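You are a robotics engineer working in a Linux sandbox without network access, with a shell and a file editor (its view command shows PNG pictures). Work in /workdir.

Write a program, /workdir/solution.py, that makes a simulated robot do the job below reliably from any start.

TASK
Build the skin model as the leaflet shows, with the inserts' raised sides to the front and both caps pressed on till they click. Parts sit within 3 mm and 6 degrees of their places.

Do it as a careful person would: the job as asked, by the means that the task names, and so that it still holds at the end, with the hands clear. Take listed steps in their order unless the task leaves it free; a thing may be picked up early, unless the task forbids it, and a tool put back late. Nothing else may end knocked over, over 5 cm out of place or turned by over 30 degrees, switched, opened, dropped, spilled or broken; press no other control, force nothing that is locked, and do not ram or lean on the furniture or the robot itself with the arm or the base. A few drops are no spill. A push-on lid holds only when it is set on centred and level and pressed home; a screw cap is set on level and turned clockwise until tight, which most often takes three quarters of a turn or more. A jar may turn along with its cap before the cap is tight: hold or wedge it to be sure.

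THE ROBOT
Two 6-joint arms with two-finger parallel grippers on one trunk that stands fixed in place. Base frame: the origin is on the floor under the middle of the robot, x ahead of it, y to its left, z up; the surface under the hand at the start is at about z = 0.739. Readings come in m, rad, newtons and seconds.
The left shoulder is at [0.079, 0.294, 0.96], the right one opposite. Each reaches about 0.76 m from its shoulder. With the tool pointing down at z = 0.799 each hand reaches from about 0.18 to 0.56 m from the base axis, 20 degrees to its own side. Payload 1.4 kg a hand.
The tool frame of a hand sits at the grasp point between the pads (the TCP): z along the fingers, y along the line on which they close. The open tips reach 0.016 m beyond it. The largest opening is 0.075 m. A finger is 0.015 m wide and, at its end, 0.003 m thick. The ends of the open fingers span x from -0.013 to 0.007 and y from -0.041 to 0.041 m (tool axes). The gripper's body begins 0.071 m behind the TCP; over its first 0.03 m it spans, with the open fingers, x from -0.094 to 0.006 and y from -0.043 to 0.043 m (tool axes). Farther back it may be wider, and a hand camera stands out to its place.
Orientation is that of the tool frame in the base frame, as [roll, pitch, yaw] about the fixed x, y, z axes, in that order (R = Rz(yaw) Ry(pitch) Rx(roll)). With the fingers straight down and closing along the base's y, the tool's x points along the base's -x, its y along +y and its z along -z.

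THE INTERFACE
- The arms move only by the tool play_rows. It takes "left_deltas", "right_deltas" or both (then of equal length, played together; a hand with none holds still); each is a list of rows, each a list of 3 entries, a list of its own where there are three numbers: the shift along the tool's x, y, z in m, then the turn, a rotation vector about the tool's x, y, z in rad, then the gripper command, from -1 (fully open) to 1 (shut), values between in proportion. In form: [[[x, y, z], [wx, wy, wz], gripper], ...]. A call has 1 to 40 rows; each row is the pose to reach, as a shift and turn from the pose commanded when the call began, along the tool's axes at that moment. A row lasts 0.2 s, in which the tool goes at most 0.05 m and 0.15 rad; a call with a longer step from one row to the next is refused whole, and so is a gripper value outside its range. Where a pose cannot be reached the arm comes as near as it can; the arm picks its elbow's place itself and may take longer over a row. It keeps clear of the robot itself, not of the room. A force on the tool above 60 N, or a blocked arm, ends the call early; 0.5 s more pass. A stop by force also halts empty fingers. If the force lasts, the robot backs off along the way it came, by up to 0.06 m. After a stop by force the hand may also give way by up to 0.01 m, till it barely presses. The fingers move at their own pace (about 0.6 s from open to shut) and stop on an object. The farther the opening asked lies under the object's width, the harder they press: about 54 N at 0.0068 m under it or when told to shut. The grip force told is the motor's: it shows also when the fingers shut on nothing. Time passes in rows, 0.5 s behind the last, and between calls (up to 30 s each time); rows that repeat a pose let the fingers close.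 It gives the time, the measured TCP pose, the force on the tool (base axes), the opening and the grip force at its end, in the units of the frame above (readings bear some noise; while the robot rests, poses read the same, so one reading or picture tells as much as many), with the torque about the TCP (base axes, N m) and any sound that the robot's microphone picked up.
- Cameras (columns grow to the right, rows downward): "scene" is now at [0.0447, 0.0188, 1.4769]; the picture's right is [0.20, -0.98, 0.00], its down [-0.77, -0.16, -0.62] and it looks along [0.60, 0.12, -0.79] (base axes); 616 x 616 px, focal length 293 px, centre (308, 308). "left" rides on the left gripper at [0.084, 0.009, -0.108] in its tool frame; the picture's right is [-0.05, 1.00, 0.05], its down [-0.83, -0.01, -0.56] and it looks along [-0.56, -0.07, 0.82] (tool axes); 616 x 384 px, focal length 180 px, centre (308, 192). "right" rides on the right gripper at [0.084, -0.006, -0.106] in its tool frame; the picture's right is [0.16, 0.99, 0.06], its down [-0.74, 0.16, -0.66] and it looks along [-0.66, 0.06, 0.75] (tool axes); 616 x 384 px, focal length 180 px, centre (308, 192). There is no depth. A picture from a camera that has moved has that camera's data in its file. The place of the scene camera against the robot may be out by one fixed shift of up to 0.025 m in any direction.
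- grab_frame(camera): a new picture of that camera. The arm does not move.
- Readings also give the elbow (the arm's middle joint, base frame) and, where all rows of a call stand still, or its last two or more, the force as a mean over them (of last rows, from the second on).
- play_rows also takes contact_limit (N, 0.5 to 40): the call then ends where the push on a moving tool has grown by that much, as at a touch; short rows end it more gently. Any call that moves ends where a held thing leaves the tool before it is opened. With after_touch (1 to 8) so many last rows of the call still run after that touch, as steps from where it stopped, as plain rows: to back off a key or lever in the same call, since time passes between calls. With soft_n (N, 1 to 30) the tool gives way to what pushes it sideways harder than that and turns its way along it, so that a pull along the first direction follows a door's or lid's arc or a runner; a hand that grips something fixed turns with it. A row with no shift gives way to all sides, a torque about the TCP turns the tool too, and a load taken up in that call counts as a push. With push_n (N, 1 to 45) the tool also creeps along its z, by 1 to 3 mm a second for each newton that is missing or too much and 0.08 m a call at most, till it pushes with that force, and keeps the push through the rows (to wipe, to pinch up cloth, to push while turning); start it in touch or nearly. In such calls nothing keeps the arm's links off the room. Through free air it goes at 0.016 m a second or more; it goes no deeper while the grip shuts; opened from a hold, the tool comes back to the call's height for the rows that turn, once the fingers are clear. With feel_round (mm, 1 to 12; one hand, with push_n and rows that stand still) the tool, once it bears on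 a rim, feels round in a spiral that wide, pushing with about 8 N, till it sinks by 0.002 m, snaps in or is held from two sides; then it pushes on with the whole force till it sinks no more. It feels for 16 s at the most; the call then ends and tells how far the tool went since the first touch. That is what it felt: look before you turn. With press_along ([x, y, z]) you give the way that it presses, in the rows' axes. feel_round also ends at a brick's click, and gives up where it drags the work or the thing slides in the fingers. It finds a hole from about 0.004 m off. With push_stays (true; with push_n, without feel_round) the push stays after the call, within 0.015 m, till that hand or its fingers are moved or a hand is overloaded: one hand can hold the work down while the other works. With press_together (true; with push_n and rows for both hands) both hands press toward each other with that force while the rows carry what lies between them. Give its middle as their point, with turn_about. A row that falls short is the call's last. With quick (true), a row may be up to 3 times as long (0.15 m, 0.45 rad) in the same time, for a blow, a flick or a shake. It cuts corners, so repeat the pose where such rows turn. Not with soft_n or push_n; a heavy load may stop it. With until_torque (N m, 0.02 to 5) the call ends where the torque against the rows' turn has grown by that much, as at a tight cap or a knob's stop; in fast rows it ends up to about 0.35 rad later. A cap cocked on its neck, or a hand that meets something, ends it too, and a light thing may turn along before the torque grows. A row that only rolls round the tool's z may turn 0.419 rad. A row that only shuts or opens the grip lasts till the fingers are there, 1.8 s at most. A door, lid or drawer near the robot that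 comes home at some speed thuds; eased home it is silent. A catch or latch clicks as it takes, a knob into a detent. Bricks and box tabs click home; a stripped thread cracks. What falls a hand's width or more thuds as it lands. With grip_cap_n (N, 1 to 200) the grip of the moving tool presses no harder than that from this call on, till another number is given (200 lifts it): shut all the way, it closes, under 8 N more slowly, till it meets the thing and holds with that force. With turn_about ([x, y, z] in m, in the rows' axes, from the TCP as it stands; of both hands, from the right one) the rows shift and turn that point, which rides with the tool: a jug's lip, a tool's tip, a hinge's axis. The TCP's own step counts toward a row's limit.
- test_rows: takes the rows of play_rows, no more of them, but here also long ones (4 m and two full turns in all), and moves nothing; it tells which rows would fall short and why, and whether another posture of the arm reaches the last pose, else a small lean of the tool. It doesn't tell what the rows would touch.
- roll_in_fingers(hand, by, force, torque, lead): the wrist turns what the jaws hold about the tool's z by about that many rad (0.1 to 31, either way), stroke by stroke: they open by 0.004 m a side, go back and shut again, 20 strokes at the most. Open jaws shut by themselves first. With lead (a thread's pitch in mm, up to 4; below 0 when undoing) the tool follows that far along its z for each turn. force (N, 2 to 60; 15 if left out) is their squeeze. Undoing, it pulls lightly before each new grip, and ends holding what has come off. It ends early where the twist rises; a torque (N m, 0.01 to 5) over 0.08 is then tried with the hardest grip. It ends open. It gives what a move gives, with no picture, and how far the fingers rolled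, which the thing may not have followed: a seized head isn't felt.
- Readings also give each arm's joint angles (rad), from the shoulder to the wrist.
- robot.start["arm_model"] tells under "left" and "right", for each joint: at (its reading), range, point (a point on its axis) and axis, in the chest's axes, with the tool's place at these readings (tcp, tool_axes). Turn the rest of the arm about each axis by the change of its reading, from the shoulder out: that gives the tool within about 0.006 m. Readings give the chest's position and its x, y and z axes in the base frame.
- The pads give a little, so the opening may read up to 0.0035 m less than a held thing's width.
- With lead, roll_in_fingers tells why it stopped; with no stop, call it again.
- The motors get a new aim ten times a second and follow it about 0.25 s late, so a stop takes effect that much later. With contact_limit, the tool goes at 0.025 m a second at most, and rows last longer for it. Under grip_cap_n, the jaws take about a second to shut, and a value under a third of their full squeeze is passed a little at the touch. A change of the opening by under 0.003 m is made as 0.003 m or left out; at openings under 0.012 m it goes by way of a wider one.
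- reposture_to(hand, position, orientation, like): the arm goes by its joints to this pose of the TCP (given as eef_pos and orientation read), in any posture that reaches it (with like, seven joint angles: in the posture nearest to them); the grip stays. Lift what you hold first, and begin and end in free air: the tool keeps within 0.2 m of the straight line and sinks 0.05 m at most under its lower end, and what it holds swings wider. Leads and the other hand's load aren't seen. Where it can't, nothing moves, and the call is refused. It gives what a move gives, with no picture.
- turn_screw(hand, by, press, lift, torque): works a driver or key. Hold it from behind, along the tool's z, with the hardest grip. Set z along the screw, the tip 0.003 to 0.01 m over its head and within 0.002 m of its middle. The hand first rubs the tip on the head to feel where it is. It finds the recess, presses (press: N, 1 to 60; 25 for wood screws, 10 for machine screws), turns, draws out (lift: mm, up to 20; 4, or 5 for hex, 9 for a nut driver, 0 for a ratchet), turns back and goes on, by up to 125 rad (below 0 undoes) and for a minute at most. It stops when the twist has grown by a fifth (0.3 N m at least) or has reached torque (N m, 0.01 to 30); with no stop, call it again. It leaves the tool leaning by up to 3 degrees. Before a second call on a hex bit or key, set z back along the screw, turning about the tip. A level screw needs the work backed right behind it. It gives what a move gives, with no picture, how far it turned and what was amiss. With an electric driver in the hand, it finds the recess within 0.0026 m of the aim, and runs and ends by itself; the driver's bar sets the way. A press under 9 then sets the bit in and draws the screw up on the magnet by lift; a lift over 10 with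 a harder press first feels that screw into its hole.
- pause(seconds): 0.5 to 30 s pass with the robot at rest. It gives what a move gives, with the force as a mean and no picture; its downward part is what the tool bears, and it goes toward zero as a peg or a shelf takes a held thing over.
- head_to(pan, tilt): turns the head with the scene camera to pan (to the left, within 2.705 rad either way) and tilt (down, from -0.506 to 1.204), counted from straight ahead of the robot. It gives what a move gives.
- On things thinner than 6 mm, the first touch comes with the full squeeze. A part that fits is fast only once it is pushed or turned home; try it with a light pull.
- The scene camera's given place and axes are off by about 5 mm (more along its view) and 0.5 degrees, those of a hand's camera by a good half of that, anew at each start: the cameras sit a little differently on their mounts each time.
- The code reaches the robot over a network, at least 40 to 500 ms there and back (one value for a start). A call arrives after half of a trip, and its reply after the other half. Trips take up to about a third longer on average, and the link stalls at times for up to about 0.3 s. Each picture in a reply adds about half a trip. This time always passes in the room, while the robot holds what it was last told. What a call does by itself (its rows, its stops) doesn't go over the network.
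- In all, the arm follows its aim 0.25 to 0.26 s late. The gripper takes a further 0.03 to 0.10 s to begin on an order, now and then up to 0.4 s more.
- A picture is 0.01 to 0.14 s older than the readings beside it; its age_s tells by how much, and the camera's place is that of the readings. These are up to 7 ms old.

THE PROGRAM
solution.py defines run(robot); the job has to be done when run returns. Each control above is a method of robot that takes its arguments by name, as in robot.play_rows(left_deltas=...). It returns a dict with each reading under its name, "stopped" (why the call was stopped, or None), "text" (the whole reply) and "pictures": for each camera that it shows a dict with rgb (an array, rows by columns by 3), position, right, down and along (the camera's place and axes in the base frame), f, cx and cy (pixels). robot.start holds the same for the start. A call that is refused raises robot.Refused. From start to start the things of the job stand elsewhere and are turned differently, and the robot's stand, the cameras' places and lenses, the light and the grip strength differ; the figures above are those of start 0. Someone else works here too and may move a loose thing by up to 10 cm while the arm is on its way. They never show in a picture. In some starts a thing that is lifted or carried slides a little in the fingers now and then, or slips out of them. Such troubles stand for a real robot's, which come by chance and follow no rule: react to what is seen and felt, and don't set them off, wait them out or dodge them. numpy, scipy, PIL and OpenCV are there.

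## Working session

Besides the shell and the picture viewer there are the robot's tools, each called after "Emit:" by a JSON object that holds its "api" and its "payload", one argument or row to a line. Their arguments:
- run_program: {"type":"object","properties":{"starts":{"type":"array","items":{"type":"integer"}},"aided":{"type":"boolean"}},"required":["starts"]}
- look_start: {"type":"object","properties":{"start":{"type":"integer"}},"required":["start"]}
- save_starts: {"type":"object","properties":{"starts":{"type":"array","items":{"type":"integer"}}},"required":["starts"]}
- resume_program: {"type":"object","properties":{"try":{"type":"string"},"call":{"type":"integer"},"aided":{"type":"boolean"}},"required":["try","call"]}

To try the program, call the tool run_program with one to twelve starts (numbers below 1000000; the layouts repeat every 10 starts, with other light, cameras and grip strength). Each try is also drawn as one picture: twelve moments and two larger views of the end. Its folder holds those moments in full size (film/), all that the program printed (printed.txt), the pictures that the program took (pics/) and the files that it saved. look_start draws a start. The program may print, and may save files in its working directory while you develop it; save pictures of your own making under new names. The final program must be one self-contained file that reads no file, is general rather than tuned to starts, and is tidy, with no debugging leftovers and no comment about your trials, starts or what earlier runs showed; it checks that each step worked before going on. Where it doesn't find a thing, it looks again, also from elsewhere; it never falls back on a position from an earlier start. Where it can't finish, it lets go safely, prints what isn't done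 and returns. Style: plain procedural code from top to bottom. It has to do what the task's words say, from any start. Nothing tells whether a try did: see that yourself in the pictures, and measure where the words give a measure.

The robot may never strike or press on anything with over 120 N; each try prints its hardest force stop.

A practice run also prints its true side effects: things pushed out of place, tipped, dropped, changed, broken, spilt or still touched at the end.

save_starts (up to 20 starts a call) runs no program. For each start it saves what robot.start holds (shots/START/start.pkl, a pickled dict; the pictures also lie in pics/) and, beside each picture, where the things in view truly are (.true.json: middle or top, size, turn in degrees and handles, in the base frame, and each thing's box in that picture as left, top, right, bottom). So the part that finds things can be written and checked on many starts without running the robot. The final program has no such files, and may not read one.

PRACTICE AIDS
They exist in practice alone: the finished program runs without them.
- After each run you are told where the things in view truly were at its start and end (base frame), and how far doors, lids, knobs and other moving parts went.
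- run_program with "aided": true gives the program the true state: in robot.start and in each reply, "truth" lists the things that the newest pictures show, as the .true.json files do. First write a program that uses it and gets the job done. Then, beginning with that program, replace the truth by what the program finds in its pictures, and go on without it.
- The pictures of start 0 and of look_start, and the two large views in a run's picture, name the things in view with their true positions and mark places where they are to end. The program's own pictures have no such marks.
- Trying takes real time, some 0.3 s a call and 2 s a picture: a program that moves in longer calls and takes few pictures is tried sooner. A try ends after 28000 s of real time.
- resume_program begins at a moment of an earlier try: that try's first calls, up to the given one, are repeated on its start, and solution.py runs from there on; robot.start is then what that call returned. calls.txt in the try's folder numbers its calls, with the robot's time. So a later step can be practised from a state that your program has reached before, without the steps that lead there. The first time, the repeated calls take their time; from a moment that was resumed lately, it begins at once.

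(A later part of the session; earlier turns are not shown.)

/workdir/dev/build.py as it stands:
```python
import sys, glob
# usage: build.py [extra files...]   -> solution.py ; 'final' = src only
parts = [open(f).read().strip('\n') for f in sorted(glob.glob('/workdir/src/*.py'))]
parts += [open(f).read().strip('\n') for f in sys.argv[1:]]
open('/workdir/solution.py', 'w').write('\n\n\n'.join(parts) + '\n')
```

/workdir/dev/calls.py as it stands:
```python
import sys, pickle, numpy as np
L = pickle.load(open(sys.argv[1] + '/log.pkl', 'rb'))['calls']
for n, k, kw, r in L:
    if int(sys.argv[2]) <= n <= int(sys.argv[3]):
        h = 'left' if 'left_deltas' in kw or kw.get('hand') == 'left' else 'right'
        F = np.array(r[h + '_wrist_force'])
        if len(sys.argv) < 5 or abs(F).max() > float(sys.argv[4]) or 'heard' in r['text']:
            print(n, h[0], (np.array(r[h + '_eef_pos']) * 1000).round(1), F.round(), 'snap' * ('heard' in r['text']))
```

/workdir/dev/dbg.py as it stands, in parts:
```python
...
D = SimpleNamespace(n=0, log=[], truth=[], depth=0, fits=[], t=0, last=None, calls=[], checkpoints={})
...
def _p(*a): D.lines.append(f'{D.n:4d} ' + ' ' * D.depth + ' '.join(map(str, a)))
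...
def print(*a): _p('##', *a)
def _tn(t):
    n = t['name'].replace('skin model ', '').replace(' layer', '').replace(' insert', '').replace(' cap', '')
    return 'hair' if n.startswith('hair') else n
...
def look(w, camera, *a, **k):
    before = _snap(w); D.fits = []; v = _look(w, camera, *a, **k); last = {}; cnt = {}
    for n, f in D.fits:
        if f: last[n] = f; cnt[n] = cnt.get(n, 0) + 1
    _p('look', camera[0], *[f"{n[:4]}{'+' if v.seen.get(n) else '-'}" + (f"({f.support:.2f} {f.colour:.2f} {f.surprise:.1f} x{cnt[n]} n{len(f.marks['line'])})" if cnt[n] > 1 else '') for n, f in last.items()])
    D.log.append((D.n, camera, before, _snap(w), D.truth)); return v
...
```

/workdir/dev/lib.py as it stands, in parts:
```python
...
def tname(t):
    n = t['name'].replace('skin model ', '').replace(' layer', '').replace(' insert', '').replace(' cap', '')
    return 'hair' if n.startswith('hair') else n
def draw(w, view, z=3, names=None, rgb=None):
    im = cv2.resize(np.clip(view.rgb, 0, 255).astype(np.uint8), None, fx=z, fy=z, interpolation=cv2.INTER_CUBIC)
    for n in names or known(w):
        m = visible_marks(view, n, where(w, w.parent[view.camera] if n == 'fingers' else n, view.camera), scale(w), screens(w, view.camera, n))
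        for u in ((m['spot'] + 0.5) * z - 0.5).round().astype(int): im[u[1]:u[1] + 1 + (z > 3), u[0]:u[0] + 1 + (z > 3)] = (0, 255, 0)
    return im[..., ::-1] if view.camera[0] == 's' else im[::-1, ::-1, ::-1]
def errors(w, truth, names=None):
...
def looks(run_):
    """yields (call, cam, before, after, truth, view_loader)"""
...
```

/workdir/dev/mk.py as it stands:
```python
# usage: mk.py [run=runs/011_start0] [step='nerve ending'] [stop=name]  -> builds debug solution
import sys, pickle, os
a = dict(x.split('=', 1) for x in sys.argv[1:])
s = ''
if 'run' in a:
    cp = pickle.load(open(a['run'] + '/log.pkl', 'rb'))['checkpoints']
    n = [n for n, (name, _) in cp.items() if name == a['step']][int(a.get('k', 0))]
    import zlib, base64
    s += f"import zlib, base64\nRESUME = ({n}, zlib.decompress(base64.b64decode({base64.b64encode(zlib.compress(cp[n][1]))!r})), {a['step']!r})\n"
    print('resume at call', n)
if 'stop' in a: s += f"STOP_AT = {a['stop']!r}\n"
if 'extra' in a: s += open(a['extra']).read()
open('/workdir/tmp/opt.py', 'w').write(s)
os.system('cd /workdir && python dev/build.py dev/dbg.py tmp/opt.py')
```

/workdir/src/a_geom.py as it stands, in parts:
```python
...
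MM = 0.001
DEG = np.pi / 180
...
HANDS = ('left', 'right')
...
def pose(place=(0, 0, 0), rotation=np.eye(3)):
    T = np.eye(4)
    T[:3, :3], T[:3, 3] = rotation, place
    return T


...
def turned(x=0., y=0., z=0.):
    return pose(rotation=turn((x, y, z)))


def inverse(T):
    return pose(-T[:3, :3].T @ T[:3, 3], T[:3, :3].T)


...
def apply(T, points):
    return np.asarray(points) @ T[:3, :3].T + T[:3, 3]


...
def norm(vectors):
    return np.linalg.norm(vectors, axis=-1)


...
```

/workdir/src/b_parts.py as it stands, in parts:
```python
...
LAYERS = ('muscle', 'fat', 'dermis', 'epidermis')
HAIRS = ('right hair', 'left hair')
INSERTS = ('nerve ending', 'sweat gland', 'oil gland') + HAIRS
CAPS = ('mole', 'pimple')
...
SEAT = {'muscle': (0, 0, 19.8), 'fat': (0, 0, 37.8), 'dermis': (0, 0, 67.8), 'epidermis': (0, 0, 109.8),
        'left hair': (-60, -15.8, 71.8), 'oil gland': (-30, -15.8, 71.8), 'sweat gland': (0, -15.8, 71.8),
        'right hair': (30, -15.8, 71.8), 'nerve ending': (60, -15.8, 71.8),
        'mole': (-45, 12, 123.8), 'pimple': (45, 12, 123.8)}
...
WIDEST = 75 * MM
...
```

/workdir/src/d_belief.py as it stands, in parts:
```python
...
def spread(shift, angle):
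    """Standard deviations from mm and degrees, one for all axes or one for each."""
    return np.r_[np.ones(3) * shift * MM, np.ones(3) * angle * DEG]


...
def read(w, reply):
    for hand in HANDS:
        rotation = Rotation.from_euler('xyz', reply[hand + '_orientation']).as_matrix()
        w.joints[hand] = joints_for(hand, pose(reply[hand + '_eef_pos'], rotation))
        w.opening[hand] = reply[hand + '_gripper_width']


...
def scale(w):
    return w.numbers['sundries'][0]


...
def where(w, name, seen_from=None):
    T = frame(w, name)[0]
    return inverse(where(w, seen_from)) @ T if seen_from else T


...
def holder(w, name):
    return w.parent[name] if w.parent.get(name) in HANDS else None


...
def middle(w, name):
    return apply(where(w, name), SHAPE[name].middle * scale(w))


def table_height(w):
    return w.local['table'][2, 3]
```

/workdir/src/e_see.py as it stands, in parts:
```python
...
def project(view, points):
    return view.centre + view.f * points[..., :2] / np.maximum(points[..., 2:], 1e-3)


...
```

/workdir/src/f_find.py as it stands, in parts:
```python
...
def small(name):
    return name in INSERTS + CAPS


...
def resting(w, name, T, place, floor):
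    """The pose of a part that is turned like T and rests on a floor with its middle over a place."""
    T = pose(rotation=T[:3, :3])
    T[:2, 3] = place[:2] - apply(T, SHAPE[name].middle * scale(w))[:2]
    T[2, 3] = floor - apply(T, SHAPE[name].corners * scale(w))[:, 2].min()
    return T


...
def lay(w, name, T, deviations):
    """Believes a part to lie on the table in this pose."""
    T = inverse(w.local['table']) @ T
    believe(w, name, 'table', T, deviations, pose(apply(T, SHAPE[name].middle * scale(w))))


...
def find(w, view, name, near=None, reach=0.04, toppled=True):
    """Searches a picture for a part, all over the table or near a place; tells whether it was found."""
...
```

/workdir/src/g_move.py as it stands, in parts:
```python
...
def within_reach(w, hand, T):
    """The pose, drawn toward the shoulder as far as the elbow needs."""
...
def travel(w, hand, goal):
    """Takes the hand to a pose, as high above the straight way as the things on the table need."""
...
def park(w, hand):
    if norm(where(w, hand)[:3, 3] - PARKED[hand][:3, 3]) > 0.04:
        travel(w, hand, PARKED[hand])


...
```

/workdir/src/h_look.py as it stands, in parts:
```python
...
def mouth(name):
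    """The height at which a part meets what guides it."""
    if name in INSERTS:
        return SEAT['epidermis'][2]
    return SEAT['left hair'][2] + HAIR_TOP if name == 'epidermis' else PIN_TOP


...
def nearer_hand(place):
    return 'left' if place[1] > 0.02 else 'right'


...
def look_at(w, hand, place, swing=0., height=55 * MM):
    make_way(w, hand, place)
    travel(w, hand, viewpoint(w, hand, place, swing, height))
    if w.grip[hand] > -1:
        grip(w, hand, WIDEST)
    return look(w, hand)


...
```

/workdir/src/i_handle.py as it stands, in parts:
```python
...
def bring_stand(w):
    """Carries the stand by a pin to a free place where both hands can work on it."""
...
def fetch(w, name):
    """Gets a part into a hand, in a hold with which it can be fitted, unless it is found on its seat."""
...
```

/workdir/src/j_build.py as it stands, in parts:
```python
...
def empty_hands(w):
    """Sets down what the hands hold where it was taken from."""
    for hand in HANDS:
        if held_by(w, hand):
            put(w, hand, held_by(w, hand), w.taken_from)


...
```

View /workdir/t/a.png

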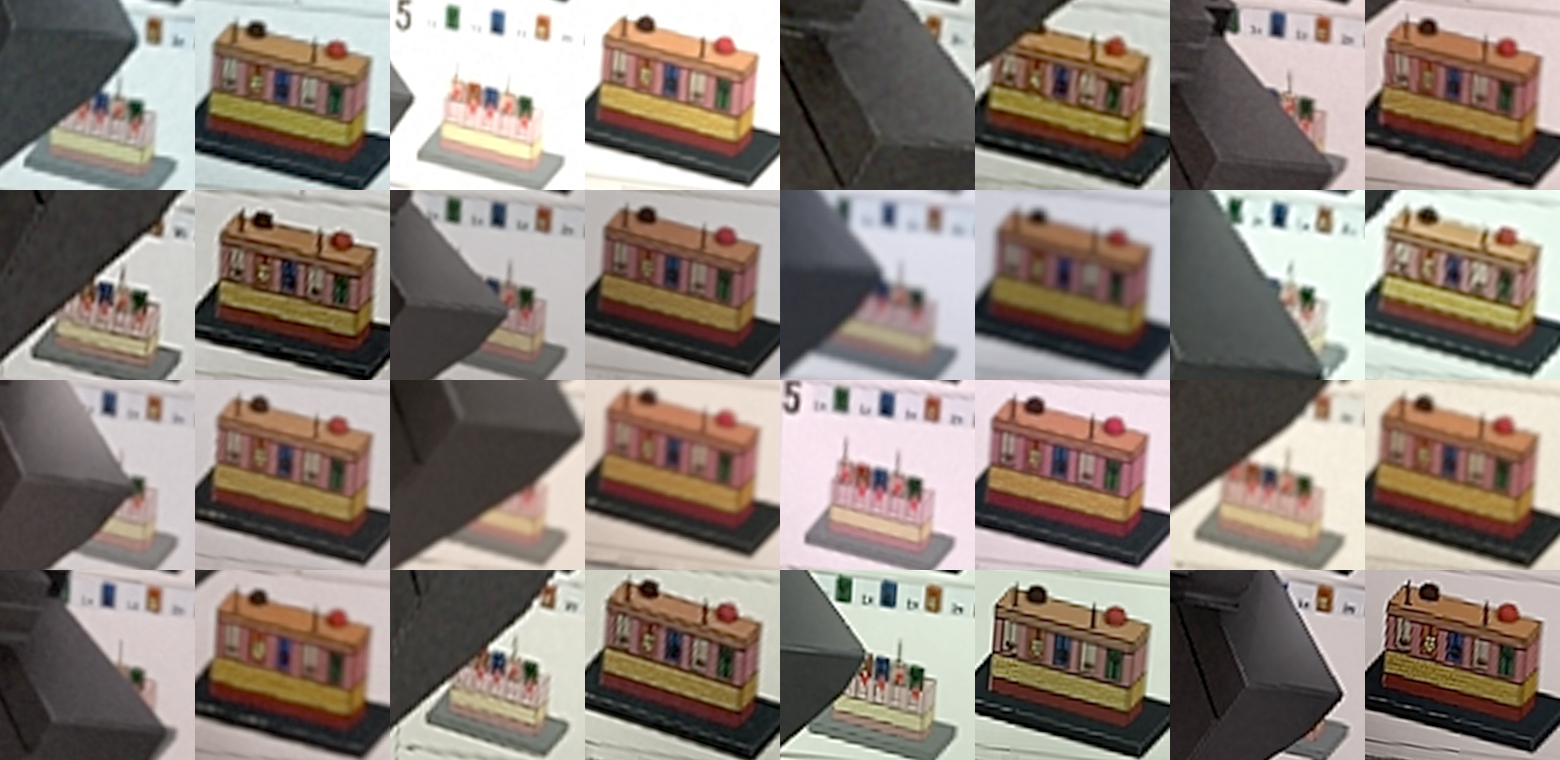

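```bash
cd /workdir && cat dev/lib.py dev/ov.py && ./py dev/ov.py runs/016_start14 t/a.png 1 r245 r247
```

```text
import glob, pickle, sys, os, time, json
for f in sorted(glob.glob('/workdir/src/*.py')): exec(compile(open(f).read(), f, 'exec'))
np.set_printoptions(precision=2, suppress=True, linewidth=220)
cv2.setNumThreads(1)
def tname(t):
    n = t['name'].replace('skin model ', '').replace(' layer', '').replace(' insert', '').replace(' cap', '')
    return 'hair' if n.startswith('hair') else n
def draw(w, view, z=3, names=None, rgb=None):
    im = cv2.resize(np.clip(view.rgb, 0, 255).astype(np.uint8), None, fx=z, fy=z, interpolation=cv2.INTER_CUBIC)
    for n in names or known(w):
        m = visible_marks(view, n, where(w, w.parent[view.camera] if n == 'fingers' else n, view.camera), scale(w), screens(w, view.camera, n))
        for u in ((m['spot'] + 0.5) * z - 0.5).round().astype(int): im[u[1]:u[1] + 1 + (z > 3), u[0]:u[0] + 1 + (z > 3)] = (0, 255, 0)
    return im[..., ::-1] if view.camera[0] == 's' else im[::-1, ::-1, ::-1]
def errors(w, truth, names=None):
    out = {}
    for n in names or known(w):
        c = [t for t in truth if tname(t) == ('hair' if n in HAIRS else n)]
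        if not c or n not in w.local: continue
        T = where(w, n); top = PIN_TOP if n == 'stand' else HAIR_TOP if n in HAIRS else SIZE[n][2]
        m = apply(T, [0, 0, top / 2 * MM * scale(w)]); t = min(c, key=lambda t: norm(m - t['centre']))
        out[n] = np.r_[(m - t['centre']) / MM, 0 if n in CAPS else wrap(heading(T) - t['yaw'] * DEG) / DEG, tilt(T) / DEG - t['tilt']]
    return out
def looks(run_):
    """yields (call, cam, before, after, truth, view_loader)"""
    L = pickle.load(open(run_ + '/log.pkl', 'rb'))['looks']; files = {}
    for cam in ('scene', 'left', 'right'):
        fs = sorted(glob.glob(f'{run_}/pics/*_{cam}.png'), key=lambda f: int(os.path.basename(f).split('_')[0]))
        ns = [l[0] for l in L if l[1] == cam]
        files.update(zip(ns[::-1], fs[::-1]))
    def loader(n, cam):
        def f():
            p = json.load(open(files[n][:-4] + '.json')); p['rgb'] = cv2.imread(files[n])[..., ::-1]
            return make_view(cam + ' camera', p)
        return f
    for n, cam, b, a, truth in L:
        yield n, cam, SimpleNamespace(**pickle.loads(b)), SimpleNamespace(**pickle.loads(a)), truth, loader(n, cam)
# usage: ov.py run out zoom call[:crop] ... ; draws belief (after) over pictures. crop = part name or x0,y0,x1,y1 ; prefix b for before, r raw
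exec(open('/workdir/dev/lib.py').read())
run_, out, z = sys.argv[1], sys.argv[2], int(sys.argv[3])
L = {l[0]: l for l in pickle.load(open(run_ + '/log.pkl', 'rb'))['looks']}
def load_view(run_, n, cam):
    first = min(L)
    fs = sorted(glob.glob(f'{run_}/pics/*_{cam}.png'), key=lambda f: int(os.path.basename(f).split('_')[0]))
    fs = [f for f in fs if int(os.path.basename(f).split('_')[0]) > 0]
    k = [m for m in sorted(L) if L[m][1] == cam].index(n)
    f = fs[len(fs) - len([m for m in L if L[m][1] == cam]) + k]
    p = json.load(open(f[:-4] + '.json')); p['rgb'] = cv2.imread(f)[..., ::-1]
    return make_view(cam + ' camera', p)
if __name__ == '__main__':
    ims = []
    for a in sys.argv[4:]:
        a, _, crop = a.partition(':'); mode = a[0] if a[0] in 'br' else ''; n = int(a.lstrip('br'))
        _, cam, before, after, truth = L[n]
        w = SimpleNamespace(**pickle.loads(before if mode == 'b' else after)); v = load_view(run_, n, cam)
        im = draw(w, v, z, ['fingers'] if mode == 'r' and cam != 'scene' else None)
        if crop:
            if crop[0].isdigit(): x0, y0, x1, y1 = [int(c) * z for c in crop.split(',')]
            else:
                name, _, r = crop.partition(','); r = int(r or 50) * z
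                u = project(v, apply(where(w, name, v.camera), SHAPE[name].middle))
                u = (u if cam == 'scene' else v.size - 1 - u) * z
                x0, y0 = np.maximum(u - r, 0).astype(int); x1, y1 = x0 + 2 * r, y0 + 2 * r
            im = im[y0:y1, x0:x1]
        ims.append(im)
    h, wd = max(i.shape[0] for i in ims), max(i.shape[1] for i in ims); cols = max(1, min(len(ims), 1700 // wd))
    W = np.zeros((h * -(-len(ims) // cols), wd * cols, 3), np.uint8)
    for k, i in enumerate(ims): W[k // cols * h:k // cols * h + i.shape[0], k % cols * wd:k % cols * wd + i.shape[1]] = i
    cv2.imwrite(out, W)
```

View /workdir/t/a.png

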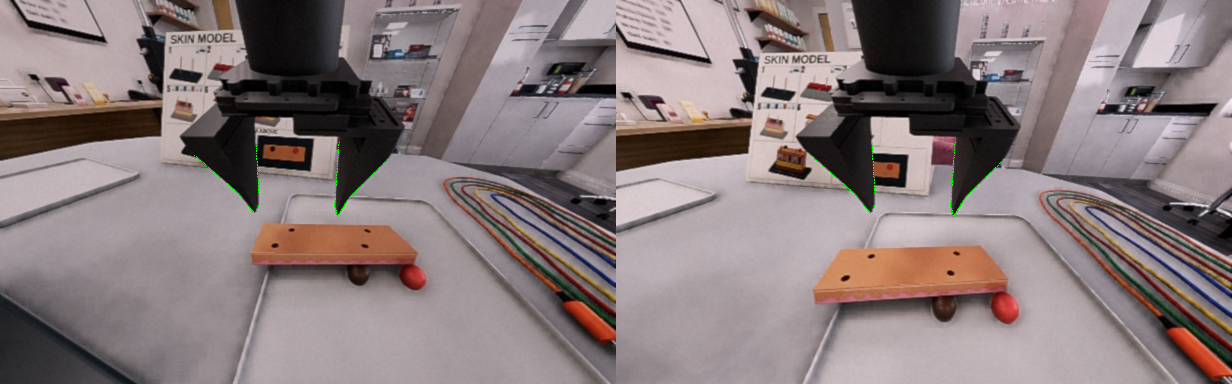

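```bash
cd /workdir && cat > dev/drops.py <<'EOF'
def _drop_on_way(w, hand, name, goal, rng, share=None):
    global play
    real = play
    def cut(w, h, commands):
        globals()['play'] = real
        k = max(1, int(len(commands) * (rng.uniform(0.05, 0.8) if share is None else share)))
        real(w, h, commands[:k])
        w.robot.play_rows(**{h + '_deltas': [[[0, 0, 0], [0, 0, 0], 1 - 2 * min(w.opening[h] + 0.012, WIDEST) / WIDEST]] * 2})
        real(w, h, commands[k:k + 2] + commands[k + 1:k + 2] * 3)
    play = cut
    try: travel(w, hand, goal)
    finally: play = real
def build(w, steps):
    rng = np.random.default_rng(int(w.joints['left'][0] * 1e6) % 9999)
    bring_stand(w)
    for name in INSERTS + CAPS + LAYERS:
        _p('==== DROP', name)
        try:
            fetch(w, name); hand = holder(w, name)
            T = where(w, 'stand') @ pose(np.array([*SEAT[name][:2], mouth(name) + 22]) * MM) @ inverse(w.local[name])
            _drop_on_way(w, hand, name, within_reach(w, hand, T), rng)
        except Mishap as m:
            print(m)
            if 'slipped' not in str(m): empty_hands(w); continue
        try:
            place = middle(w, name); w.tag = (name, place); look_at(w, nearer_hand(place), place)
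            c = [t for t in D.truth if _tn(t) == name.replace('left ', '').replace('right ', '')]
            if c:
                t = min(c, key=lambda t: norm(t['centre'] - place)); _p('LANDED', name, t['centre'], t['yaw'], t['tilt'], 'off', round(norm((t['centre'] - place)[:2]) / MM))
                place = np.array(t['centre']); lay(w, name, resting(w, name, turned(z=t['yaw'] * DEG), place, table_height(w) + .01), spread(30, 30))
                w.tag = (name, place); look_at(w, nearer_hand(place), place, rng.uniform(-.4, .4))
            w.tag = None
        except Mishap as m: print(m); w.tag = None
    for hand in HANDS: park(w, hand)
    look(w, 'scene')
_seat = seat
def seat(w, name, height=None):
    x, y, z = SEAT[name]
    return where(w, 'stand') @ pose(np.array([x, y, z if height is None else height]) * MM * scale(w))
EOF
./py dev/mk.py extra=dev/drops.py
```

```text
(no output)
```

Emit:
{"api": "run_program", "payload": {
  "starts": [20,22,24,26],
  "aided": true
}}

```text
start 20: the program ran to its end; ended at 584 s after 228 calls; force stops 0; side effects: skin oil was dropped, not set down; picture: runs/019_start20/film.png
truly, at the start (base frame, m): skin model stand middle [0.517, 0.113, 0.803], turned -83.0 degrees; muscle layer middle [0.471, 0.369, 0.752], turned -90.0 degrees; fat layer middle [0.555, 0.368, 0.757], turned -92.0 degrees; dermis layer middle [0.64, 0.367, 0.763], turned -90.0 degrees; epidermis layer middle [0.625, -0.178, 0.75], turned -91.0 degrees; hair follicle insert middle [0.54, -0.104, 0.782], turned -86.0 degrees; oil gland insert middle [0.461, -0.254, 0.761], turned -93.0 degrees; sweat gland insert middle [0.461, -0.154, 0.761], turned -93.0 degrees; hair follicle insert middle [0.541, -0.253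, 0.782], turned -91.0 degrees; nerve ending insert middle [0.461, -0.205, 0.761], turned -92.0 degrees; mole cap middle [0.54, -0.154, 0.751], turned -90.0 degrees; pimple cap middle [0.541, -0.204, 0.751], turned -90.0 degrees; blue plug middle [0.42, -0.415, 0.745], turned 82.0 degrees; blue plug middle [0.421, -0.389, 0.745], turned 83.0 degrees; yellow plug middle [0.445, -0.432, 0.745], turned -71.0 degrees; yellow plug middle [0.447, -0.373, 0.745], turned 84.0 degrees
truly, at the end (base frame, m): 
cpu 14 looks 56 ['92 ## the right hair slipped out of the ', '108 ## the left hair slipped out of the ', '126 ## the mole could not be taken', '137 ## the pimple slipped out of the fin', '155 ## the muscle slipped out of the fin', '172 ## the fat slipped out of the finger', '198 ## the dermis slipped out of the fin', '218 ## the right arm did not get where i']

start 22: the program ran to its end; ended at 519 s after 225 calls; force stops 0; side effects: skin pimple was dropped, not set down; picture: runs/019_start22/film.png
truly, at the start (base frame, m): skin model stand middle [0.472, 0.072, 0.798], turned -103.0 degrees; muscle layer middle [0.465, 0.352, 0.748], turned -82.0 degrees; fat layer middle [0.548, 0.361, 0.753], turned -84.0 degrees; dermis layer middle [0.631, 0.371, 0.759], turned -83.0 degrees; epidermis layer middle [0.592, -0.225, 0.746], turned -97.0 degrees; hair follicle insert middle [0.516, -0.142, 0.778], turned -92.0 degrees; oil gland insert middle [0.423, -0.283, 0.757], turned -99.0 degrees; sweat gland insert middle [0.433, -0.183, 0.757], turned -99.0 degrees; hair follicle insert middle [0.501, -0.291, 0.778], turned -97.0 degrees; nerve ending insert middle [0.428, -0.233, 0.757], turned -98.0 degrees; mole cap middle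 [0.511, -0.191, 0.747], turned -96.0 degrees; pimple cap middle [0.506, -0.241, 0.747], turned -96.0 degrees; blue plug middle [0.392, -0.446, 0.742], turned 82.0 degrees; blue plug middle [0.393, -0.42, 0.742], turned 83.0 degrees; yellow plug middle [0.416, -0.464, 0.742], turned -73.0 degrees; yellow plug middle [0.419, -0.406, 0.742], turned 84.0 degrees
truly, at the end (base frame, m): skin model stand middle [0.35, 0.061, 0.798], turned -91.0 degrees; muscle layer middle [0.465, 0.353, 0.748], turned -82.0 degrees; fat layer middle [0.436, 0.2, 0.758], turned -71.0 degrees; dermis layer middle [0.514, 0.039, 0.76], turned -114.0 degrees; epidermis layer middle [0.436, -0.059, 0.75], turned -95.0 degrees; hair follicle insert middle [0.366, -0.075, 0.741], turned -92.0 degrees; oil gland insert middle [0.366, -0.018, 0.765], turned -163.0 degrees; sweat gland insert middle [0.384, 0.325, 0.741], turned -88.0 degrees; hair follicle insert middle [0.394, -0.175, 0.75], turned 167.0 degrees; nerve ending insert middle [0.427, -0.233, 0.757], turned -97.0 degrees; mole cap middle [0.417, -0.192, 0.748], turned -160.0 degrees; pimple cap middle [0.381, -0.002, 0.764], turned 78.0 degrees; blue plug middle [0.392, -0.446, 0.742], turned 82.0 degrees; blue plug middle [0.393, -0.42, 0.742], turned 83.0 degrees; yellow plug middle [0.416, -0.464, 0.742], turned -73.0 degrees; red plug middle [0.44, -0.481, 0.742], turned -87.0 degrees
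cpu 14 looks 52 ['94 ## the right hair slipped out of the ', '110 ## the left hair slipped out of the ', '126 ## the mole slipped out of the finge', '142 ## the pimple slipped out of the fin', '157 ## the left arm did not get where it', '176 ## the fat slipped out of the finger', '200 ## the dermis slipped out of the fin', '217 ## the epidermis slipped out of the ']

start 24: the program ran to its end; ended at 629 s after 248 calls; force stops 0; side effects: skin epidermis was dropped, not set down; picture: runs/019_start24/film.png
truly, at the start (base frame, m): skin model stand middle [0.414, 0.107, 0.811], turned -65.0 degrees; muscle layer middle [0.388, 0.42, 0.759], turned -93.0 degrees; fat layer middle [0.471, 0.414, 0.765], turned -95.0 degrees; dermis layer middle [0.554, 0.409, 0.771], turned -93.0 degrees; epidermis layer middle [0.604, -0.148, 0.757], turned -78.0 degrees; hair follicle insert middle [0.506, -0.093, 0.79], turned -73.0 degrees; oil gland insert middle [0.465, -0.26, 0.769], turned -80.0 degrees; sweat gland insert middle [0.441, -0.161, 0.769], turned -80.0 degrees; hair follicle insert middle [0.541, -0.242, 0.79], turned -78.0 degrees; nerve ending insert middle [0.453, -0.211, 0.769], turned -79.0 degrees; mole cap middle [0.517, -0.143, 0.758], turned -77.0 degrees; pimple cap middle [0.529, -0.193, 0.758], turned -77.0 degrees; blue plug middle [0.446, -0.425, 0.753], turned 88.0 degrees; blue plug middle [0.443, -0.399, 0.753], turned 57.0 degrees; yellow plug middle [0.473, -0.438, 0.753], turned -55.0 degrees; yellow plug middle [0.466, -0.38, 0.753], turned 90.0 degrees
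truly, at the end (base frame, m): skin model stand middle [0.35, 0.072, 0.811], turned -90.0 degrees; muscle layer middle [0.388, 0.421, 0.759], turned -93.0 degrees; fat layer middle [0.412, 0.279, 0.773], turned -110.0 degrees; dermis layer middle [0.469, 0.101, 0.772], turned -63.0 degrees; epidermis layer middle [0.348, 0.071, 0.87], turned -90.0 degrees; hair follicle insert middle [0.529, -0.017, 0.753], turned -84.0 degrees; oil gland insert middle [0.464, -0.26, 0.769], turned -80.0 degrees; sweat gland insert middle [0.339, 0.145, 0.784], turned 99.0 degrees; hair follicle insert middle [0.537, -0.242, 0.79], turned -84.0 degrees; nerve ending insert middle [0.427, -0.21, 0.757], turned -51.0 degrees; mole cap middle [0.386, 0.013, 0.774], turned -146.0 degrees; pimple cap middle [0.404, -0.046, 0.755], turned -145.0 degrees; blue plug middle [0.446, -0.425, 0.753], turned 88.0 degrees; blue plug middle [0.443, -0.399, 0.753], turned 57.0 degrees; yellow plug middle [0.473, -0.438, 0.753], turned -55.0 degrees; layer tray middle [0.471, 0.414, 0.752], turned -94.0 degrees
cpu 15 looks 54 ['111 ## the right arm did not get where i', '131 ## the left hair slipped out of the ', '145 ## the mole slipped out of the finge', '165 ## the pimple slipped out of the fin', '181 ## the left arm did not get where it', '200 ## the fat slipped out of the finger', '216 ## the dermis slipped out of the fin', '241 ## the epidermis slipped out of the ']

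start 26: the program ran to its end; ended at 593 s after 240 calls; force stops 0; side effects: skin dermis was dropped, not set down; skin epidermis was dropped, not set down; skin hair a was dropped, not set down; picture: runs/019_start26/film.png
truly, at the start (base frame, m): skin model stand middle [0.468, 0.135, 0.803], turned -82.0 degrees; muscle layer middle [0.424, 0.409, 0.754], turned -80.0 degrees; fat layer middle [0.506, 0.423, 0.759], turned -82.0 degrees; dermis layer middle [0.587, 0.436, 0.765], turned -80.0 degrees; epidermis layer middle [0.619, -0.151, 0.752], turned -88.0 degrees; hair follicle insert middle [0.531, -0.077, 0.783], turned -83.0 degrees; oil gland insert middle [0.464, -0.24, 0.763], turned -90.0 degrees; sweat gland insert middle [0.458, -0.134, 0.763], turned -89.0 degrees; hair follicle insert middle [0.542, -0.235, 0.783], turned -87.0 degrees; nerve ending insert middle [0.461, -0.188, 0.763], turned -88.0 degrees; mole cap middle [0.535, -0.129, 0.753], turned -86.0 degrees; pimple cap middle [0.538, -0.183, 0.753], turned -86.0 degrees; blue plug middle [0.457, -0.401, 0.748], turned 89.0 degrees; blue plug middle [0.455, -0.375, 0.748], turned 91.0 degrees; yellow plug middle [0.483, -0.415, 0.748], turned -65.0 degrees; yellow plug middle [0.478, -0.357, 0.748], turned 92.0 degrees
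truly, at the end (base frame, m): skin model stand middle [0.321, 0.022, 0.803], turned -91.0 degrees; muscle layer middle [0.425, 0.41, 0.754], turned -80.0 degrees; fat layer middle [0.497, 0.419, 0.759], turned -82.0 degrees; dermis layer middle [0.395, 0.197, 0.761], turned -83.0 degrees; hair follicle insert middle [0.444, 0.035, 0.748], turned 77.0 degrees; oil gland insert middle [0.226, 0.162, 0.748], turned 34.0 degrees; sweat gland insert middle [0.468, -0.076, 0.751], turned -125.0 degrees; hair follicle insert middle [0.3, -0.026, 0.766], turned -169.0 degrees; nerve ending insert middle [0.386, -0.116, 0.753], turned -83.0 degrees; mole cap middle [0.397, -0.027, 0.75], turned -36.0 degrees; pimple cap middle [0.347, -0.037, 0.768], turned -12.0 degrees; blue plug middle [0.457, -0.401, 0.748], turned 89.0 degrees; blue plug middle [0.455, -0.375, 0.748], turned 91.0 degrees; yellow plug middle [0.483, -0.415, 0.748], turned -65.0 degrees; layer tray middle [0.506, 0.423, 0.747], turned -81.0 degrees; red plug middle [0.51, -0.428, 0.748], turned -73.0 degrees
truly, parts that move: ring light dimmer dial turns from 0 (shut) to 180 (open) degrees: 0 at the start, 0 to 0 on the way, 0 at the end
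cpu 14 looks 56 ['90 ## the right hair slipped out of the ', '108 ## the left hair slipped out of the ', '127 ## the mole slipped out of the finge', '145 ## the pimple slipped out of the fin', '160 ## the left arm did not get where it', '179 ## the fat slipped out of the finger', '204 ## the dermis slipped out of the fin', '233 ## the epidermis slipped out of the ']
```

```bash
cd /workdir && for r in runs/019*; do echo $r; grep "LANDED\|out of reach\|could not\|missed\|not found\|not where" $r/trace.txt | sed -e 's/LANDED//' -e 's/.*approached as far as the arm can//' | cut -c1-130; done
```

```text
runs/019_start20
  43  nerve ending [0.429, -0.013, 0.75] -85.0 90 off 137
  59  sweat gland [0.311, 0.015, 0.776] -88.0 0 off 5
  77  oil gland [0.326, 0.007, 0.776] -90.0 0 off 24
  95  right hair [0.421, -0.078, 0.752] -172.0 86 off 63
 111  left hair [0.295, 0.096, 0.765] -157.0 90 off 32
 126 ## the mole could not be taken
 140  pimple [0.515, -0.206, 0.751] -25.0 148 off 36
 158  muscle [0.513, 0.08, 0.748] -124.0 180 off 175
 176  fat [0.441, 0.194, 0.753] -148.0 0 off 203
: row 11 (row 11: the arm would meet the other arm; short by 0.005 m and 0.0 rad)']
runs/019_start22
: row 10 (row 10: the arm would meet the other arm; short by 0.02 m and 0.017 rad)']
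  62  sweat gland [0.384, 0.325, 0.741] -88.0 90 off 283
  81  oil gland [0.369, -0.02, 0.765] 150.0 90 off 25
  97  right hair [0.369, -0.077, 0.741] -89.0 90 off 54
 113  left hair [0.394, -0.177, 0.75] -5.0 90 off 50
 129  mole [0.417, -0.193, 0.748] -160.0 148 off 83
 145  pimple [0.39, 0.018, 0.764] 47.0 116 off 40
: row 13 (row 13: the arm would meet the other arm; short by 0.02 m and 0.0 rad)']
 180  fat [0.436, 0.199, 0.758] -71.0 6 off 1
 203  dermis [0.504, 0.04, 0.76] -124.0 90 off 140
: row 1 (row 1: the arm would meet the other arm; short by 0.017 m and 0.0 rad)']
 221  epidermis [0.436, -0.059, 0.75] -95.0 6 off 11
runs/019_start24
  65  nerve ending [0.427, -0.21, 0.757] -51.0 90 off 23
: row 14 (row 14: the arm would meet the other arm; short by 0.012 m and 0.0 rad)']
: row 12 (row 12: the arm would meet the other arm; short by 0.008 m and 0.0 rad)']
 149  mole [0.386, 0.013, 0.774] -146.0 0 off 19
 168  pimple [0.404, -0.046, 0.755] -145.0 148 off 64
: row 21 (row 21: the arm would meet the other arm; short by 0.013 m and 0.0 rad)']
 203  fat [0.418, 0.278, 0.77] -111.0 6 off 46
 220  dermis [0.469, 0.101, 0.772] -63.0 90 off 103
 244  epidermis [0.348, 0.071, 0.87] -90.0 32 off 0
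runs/019_start26
  43  nerve ending [0.387, -0.115, 0.753] -82.0 68 off 39
  59  sweat gland [0.468, -0.076, 0.751] -125.0 90 off 125
  76  oil gland [0.226, 0.162, 0.748] 34.0 90 off 139
  94  right hair [0.299, -0.026, 0.766] -168.0 90 off 24
 111  left hair [0.444, 0.035, 0.748] 77.0 90 off 67
 130  mole [0.397, -0.027, 0.75] -36.0 148 off 66
 148  pimple [0.347, -0.037, 0.768] -12.0 0 off 26
: row 17 (row 17: the arm would meet the other arm; short by 0.009 m and 0.0 rad)']
 182  fat [0.497, 0.419, 0.759] -82.0 0 off 27
 208  dermis [0.395, 0.197, 0.761] -83.0 0 off 58
 236  epidermis [0.441, 0.158, 0.053] 66.0 180 off 172
```

```bash
cd /workdir && awk '/DROP mole/{f=1} f' runs/019_start20/trace.txt | head -12 | cut -c1-170; cat > dev/tfind.py <<'EOF'
exec(open('/workdir/dev/lib.py').read())
ims = []; t0 = time.process_time(); good = 0; total = 0
for r in sys.argv[1:]:
    for n, cam, b, w, truth, load in looks(r):
        tag = getattr(w, 'tag', None)
        if '016_start14' in r and n in (245, 247, 252): tag = ('epidermis', np.array([.53, -.09, .76]))
        if not tag: continue
        name, place = tag
        c = [t for t in truth if tname(t) == ('hair' if name in HAIRS else name)]
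        if not c: continue
        t = min(c, key=lambda t: norm(t['centre'] - place))
        if norm(t['centre'] - place) > 0.14 or t['centre'][2] < .5: continue
        v = load(); ok = find(w, v, name, place) or find(w, v, name, place, 0.14)
        e = errors(w, truth, [name])[name] if ok else np.full(5, np.nan)
        fine = norm(e[:3]) < 8 and abs(e[4]) < (20 if name in CAPS else 6) and (abs(e[3]) < 8 or abs(where(w, name)[2, 0]) > .9)
        good += fine; total += 1
        if not fine:
            print(len(ims), r[-2:], n, name, 'tilt', t['tilt'], 'off', round(norm((t['centre'] - place)[:2]) / MM), e.round())
            z = 3 if small(name) else 1; im = draw(w, v, z, [name]); u = (v.size - 1 - project(v, apply(inverse(where(w, v.camera)), t['centre']))) * z
            im = cv2.getRectSubPix(np.ascontiguousarray(im), (230, 200), tuple(map(float, u))); cv2.putText(im, str(len(ims)), (3, 18), 0, .6, (255, 0, 255), 2); ims.append(im)
print(good, 'of', total, 'cpu', round(time.process_time() - t0))
ims += [ims[0] * 0] * (-len(ims) % 7); cv2.imwrite('t/a.png', np.vstack([np.hstack(ims[i:i + 7]) for i in range(0, len(ims), 7)]))
EOF
./py dev/tfind.py runs/019* runs/016_start14
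```

```text
 113 ==== DROP mole
 113 fetch mole
 113  locate mole
 114   down r [ 561. -155.  820.] err [ 1.  -2.1  4. ] 0.8 F [ 1. -0.  1.]  
 115   grip r 75 74.7
 116   look r epid+
 116   find mole True [ 531. -159.  743.] -72 90 ([0.54, -0.154, 0.751], -90.0, 0)
 116  locate mole
 117   down r [ 554. -154.  813.] err [ 0.3  1.3 -0.9] 0.4 F [1. 0. 2.]  
 118   look r epid+ mole+
 118  locate mole
 119   down r [ 554. -154.  816.] err [-0.1  1.1  2.2] 0.2 F [ 0. -1.  0.]  
0 20 43 nerve ending tilt 90 off 137 [-10.  -2.  -5. -35.  -1.]
1 20 45 nerve ending tilt 90 off 0 [-12.  -1.   2. -98.   0.]
2 20 61 sweat gland tilt 0 off 0 [-8. -4.  2.  1.  0.]
3 20 77 oil gland tilt 0 off 24 [ -9.  -3.   4. 180. 180.]
4 20 95 right hair tilt 86 off 63 [-5. -1. -9. -2.  4.]
5 20 97 right hair tilt 86 off 0 [-6. -4. -7. -2.  4.]
6 20 113 left hair tilt 90 off 0 [-8. -3.  1.  0.  0.]
7 20 140 pimple tilt 148 off 36 [-10.  -3.   1.   0. -58.]
8 20 142 pimple tilt 148 off 0 [  -4.   -3.   -4.    0. -148.]
9 20 160 muscle tilt 180 off 0 [  -1.   -0.    1.  180. -180.]
10 22 64 sweat gland tilt 90 off 0 [-11.  -1.  -2.   0.   1.]
11 22 81 oil gland tilt 90 off 25 [ -8.   6.  -8. -65.   0.]
12 22 83 oil gland tilt 90 off 4 [-10.   2.  -6.   4.  -0.]
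13 22 97 right hair tilt 90 off 54 [-9.  0. -5.  1. -0.]
14 22 99 right hair tilt 90 off 0 [-10.   1.  -5.   0.  -0.]
15 22 113 left hair tilt 90 off 50 [-6.  4. -6. 29. -0.]
16 22 115 left hair tilt 90 off 0 [-7.  4. -5. 46. -0.]
17 22 129 mole tilt 148 off 83 [ -4.   3.  -2.   0. -58.]
18 22 131 mole tilt 148 off 0 [  -2.    2.   -8.    0. -148.]
19 22 145 pimple tilt 116 off 40 [-12.   2.  -7.   0. -26.]
20 22 147 pimple tilt 116 off 0 [-10.   3.  -8.   0. -26.]
21 22 180 fat tilt 6 off 1 [ -8.  -3. -11.  -1.  -5.]
22 22 182 fat tilt 6 off 0 [-9. -2. -9.  0. -6.]
23 22 205 dermis tilt 90 off 0 [-8. -4. -6.  0.  0.]
24 22 221 epidermis tilt 6 off 11 [-5.  0. -8.  3. -4.]
25 22 223 epidermis tilt 6 off 0 [-6.  2. -7.  3. -4.]
26 24 65 nerve ending tilt 90 off 23 [-9.  5.  1. -1. -1.]
27 24 67 nerve ending tilt 90 off 0 [-9.  5.  1. -0. -0.]
28 24 149 mole tilt 0 off 19 [-8.  4.  2.  0. 90.]
29 24 153 mole tilt 0 off 0 [-9.  2.  0.  0.  0.]
30 24 168 pimple tilt 148 off 64 [ -8.  -3.   5.   0. -58.]
31 24 170 pimple tilt 148 off 0 [  -6.    3.    2.    0. -148.]
32 24 205 fat tilt 6 off 0 [nan nan nan nan nan]
33 24 244 epidermis tilt 32 off 0 [  54.   75. -116.  -83.  -32.]
34 24 246 epidermis tilt 32 off 0 [nan nan nan nan nan]
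35 26 43 nerve ending tilt 68 off 39 [  7.   2.  -4.  91. -67.]
36 26 45 nerve ending tilt 68 off 0 [ 6.  7. -1.  0. 22.]
37 26 59 sweat gland tilt 90 off 125 [ 5.  9. -3.  1. -0.]
38 26 61 sweat gland tilt 90 off 0 [ 3.  9. -1. -0.  0.]
39 26 76 oil gland tilt 90 off 139 [nan nan nan nan nan]
40 26 94 right hair tilt 90 off 24 [ 0.  8.  3.  1. -0.]
41 26 96 right hair tilt 90 off 0 [1. 8. 2. 1. 0.]
42 26 111 left hair tilt 90 off 67 [   1.   11.   -2. -178.   -0.]
43 26 114 left hair tilt 90 off 0 [  40.    3.   -3. -178.    0.]
44 26 130 mole tilt 148 off 66 [   2.   10.    4.    0. -148.]
45 26 134 mole tilt 148 off 0 [   5.   10.   -1.    0. -148.]
46 26 150 pimple tilt 0 off 0 [ 2.  8.  0.  0. 90.]
47 26 182 fat tilt 0 off 27 [-6.  9. -3.  2.  0.]
48 26 184 fat tilt 0 off 0 [-6. 10. -2.  2.  1.]
49 14 245 epidermis tilt 15 off 23 [ -7.  10. -10. 176. 165.]
50 14 247 epidermis tilt 15 off 23 [nan nan nan nan nan]
51 14 252 epidermis tilt 15 off 23 [nan nan nan nan nan]
11 of 63 cpu 26
```

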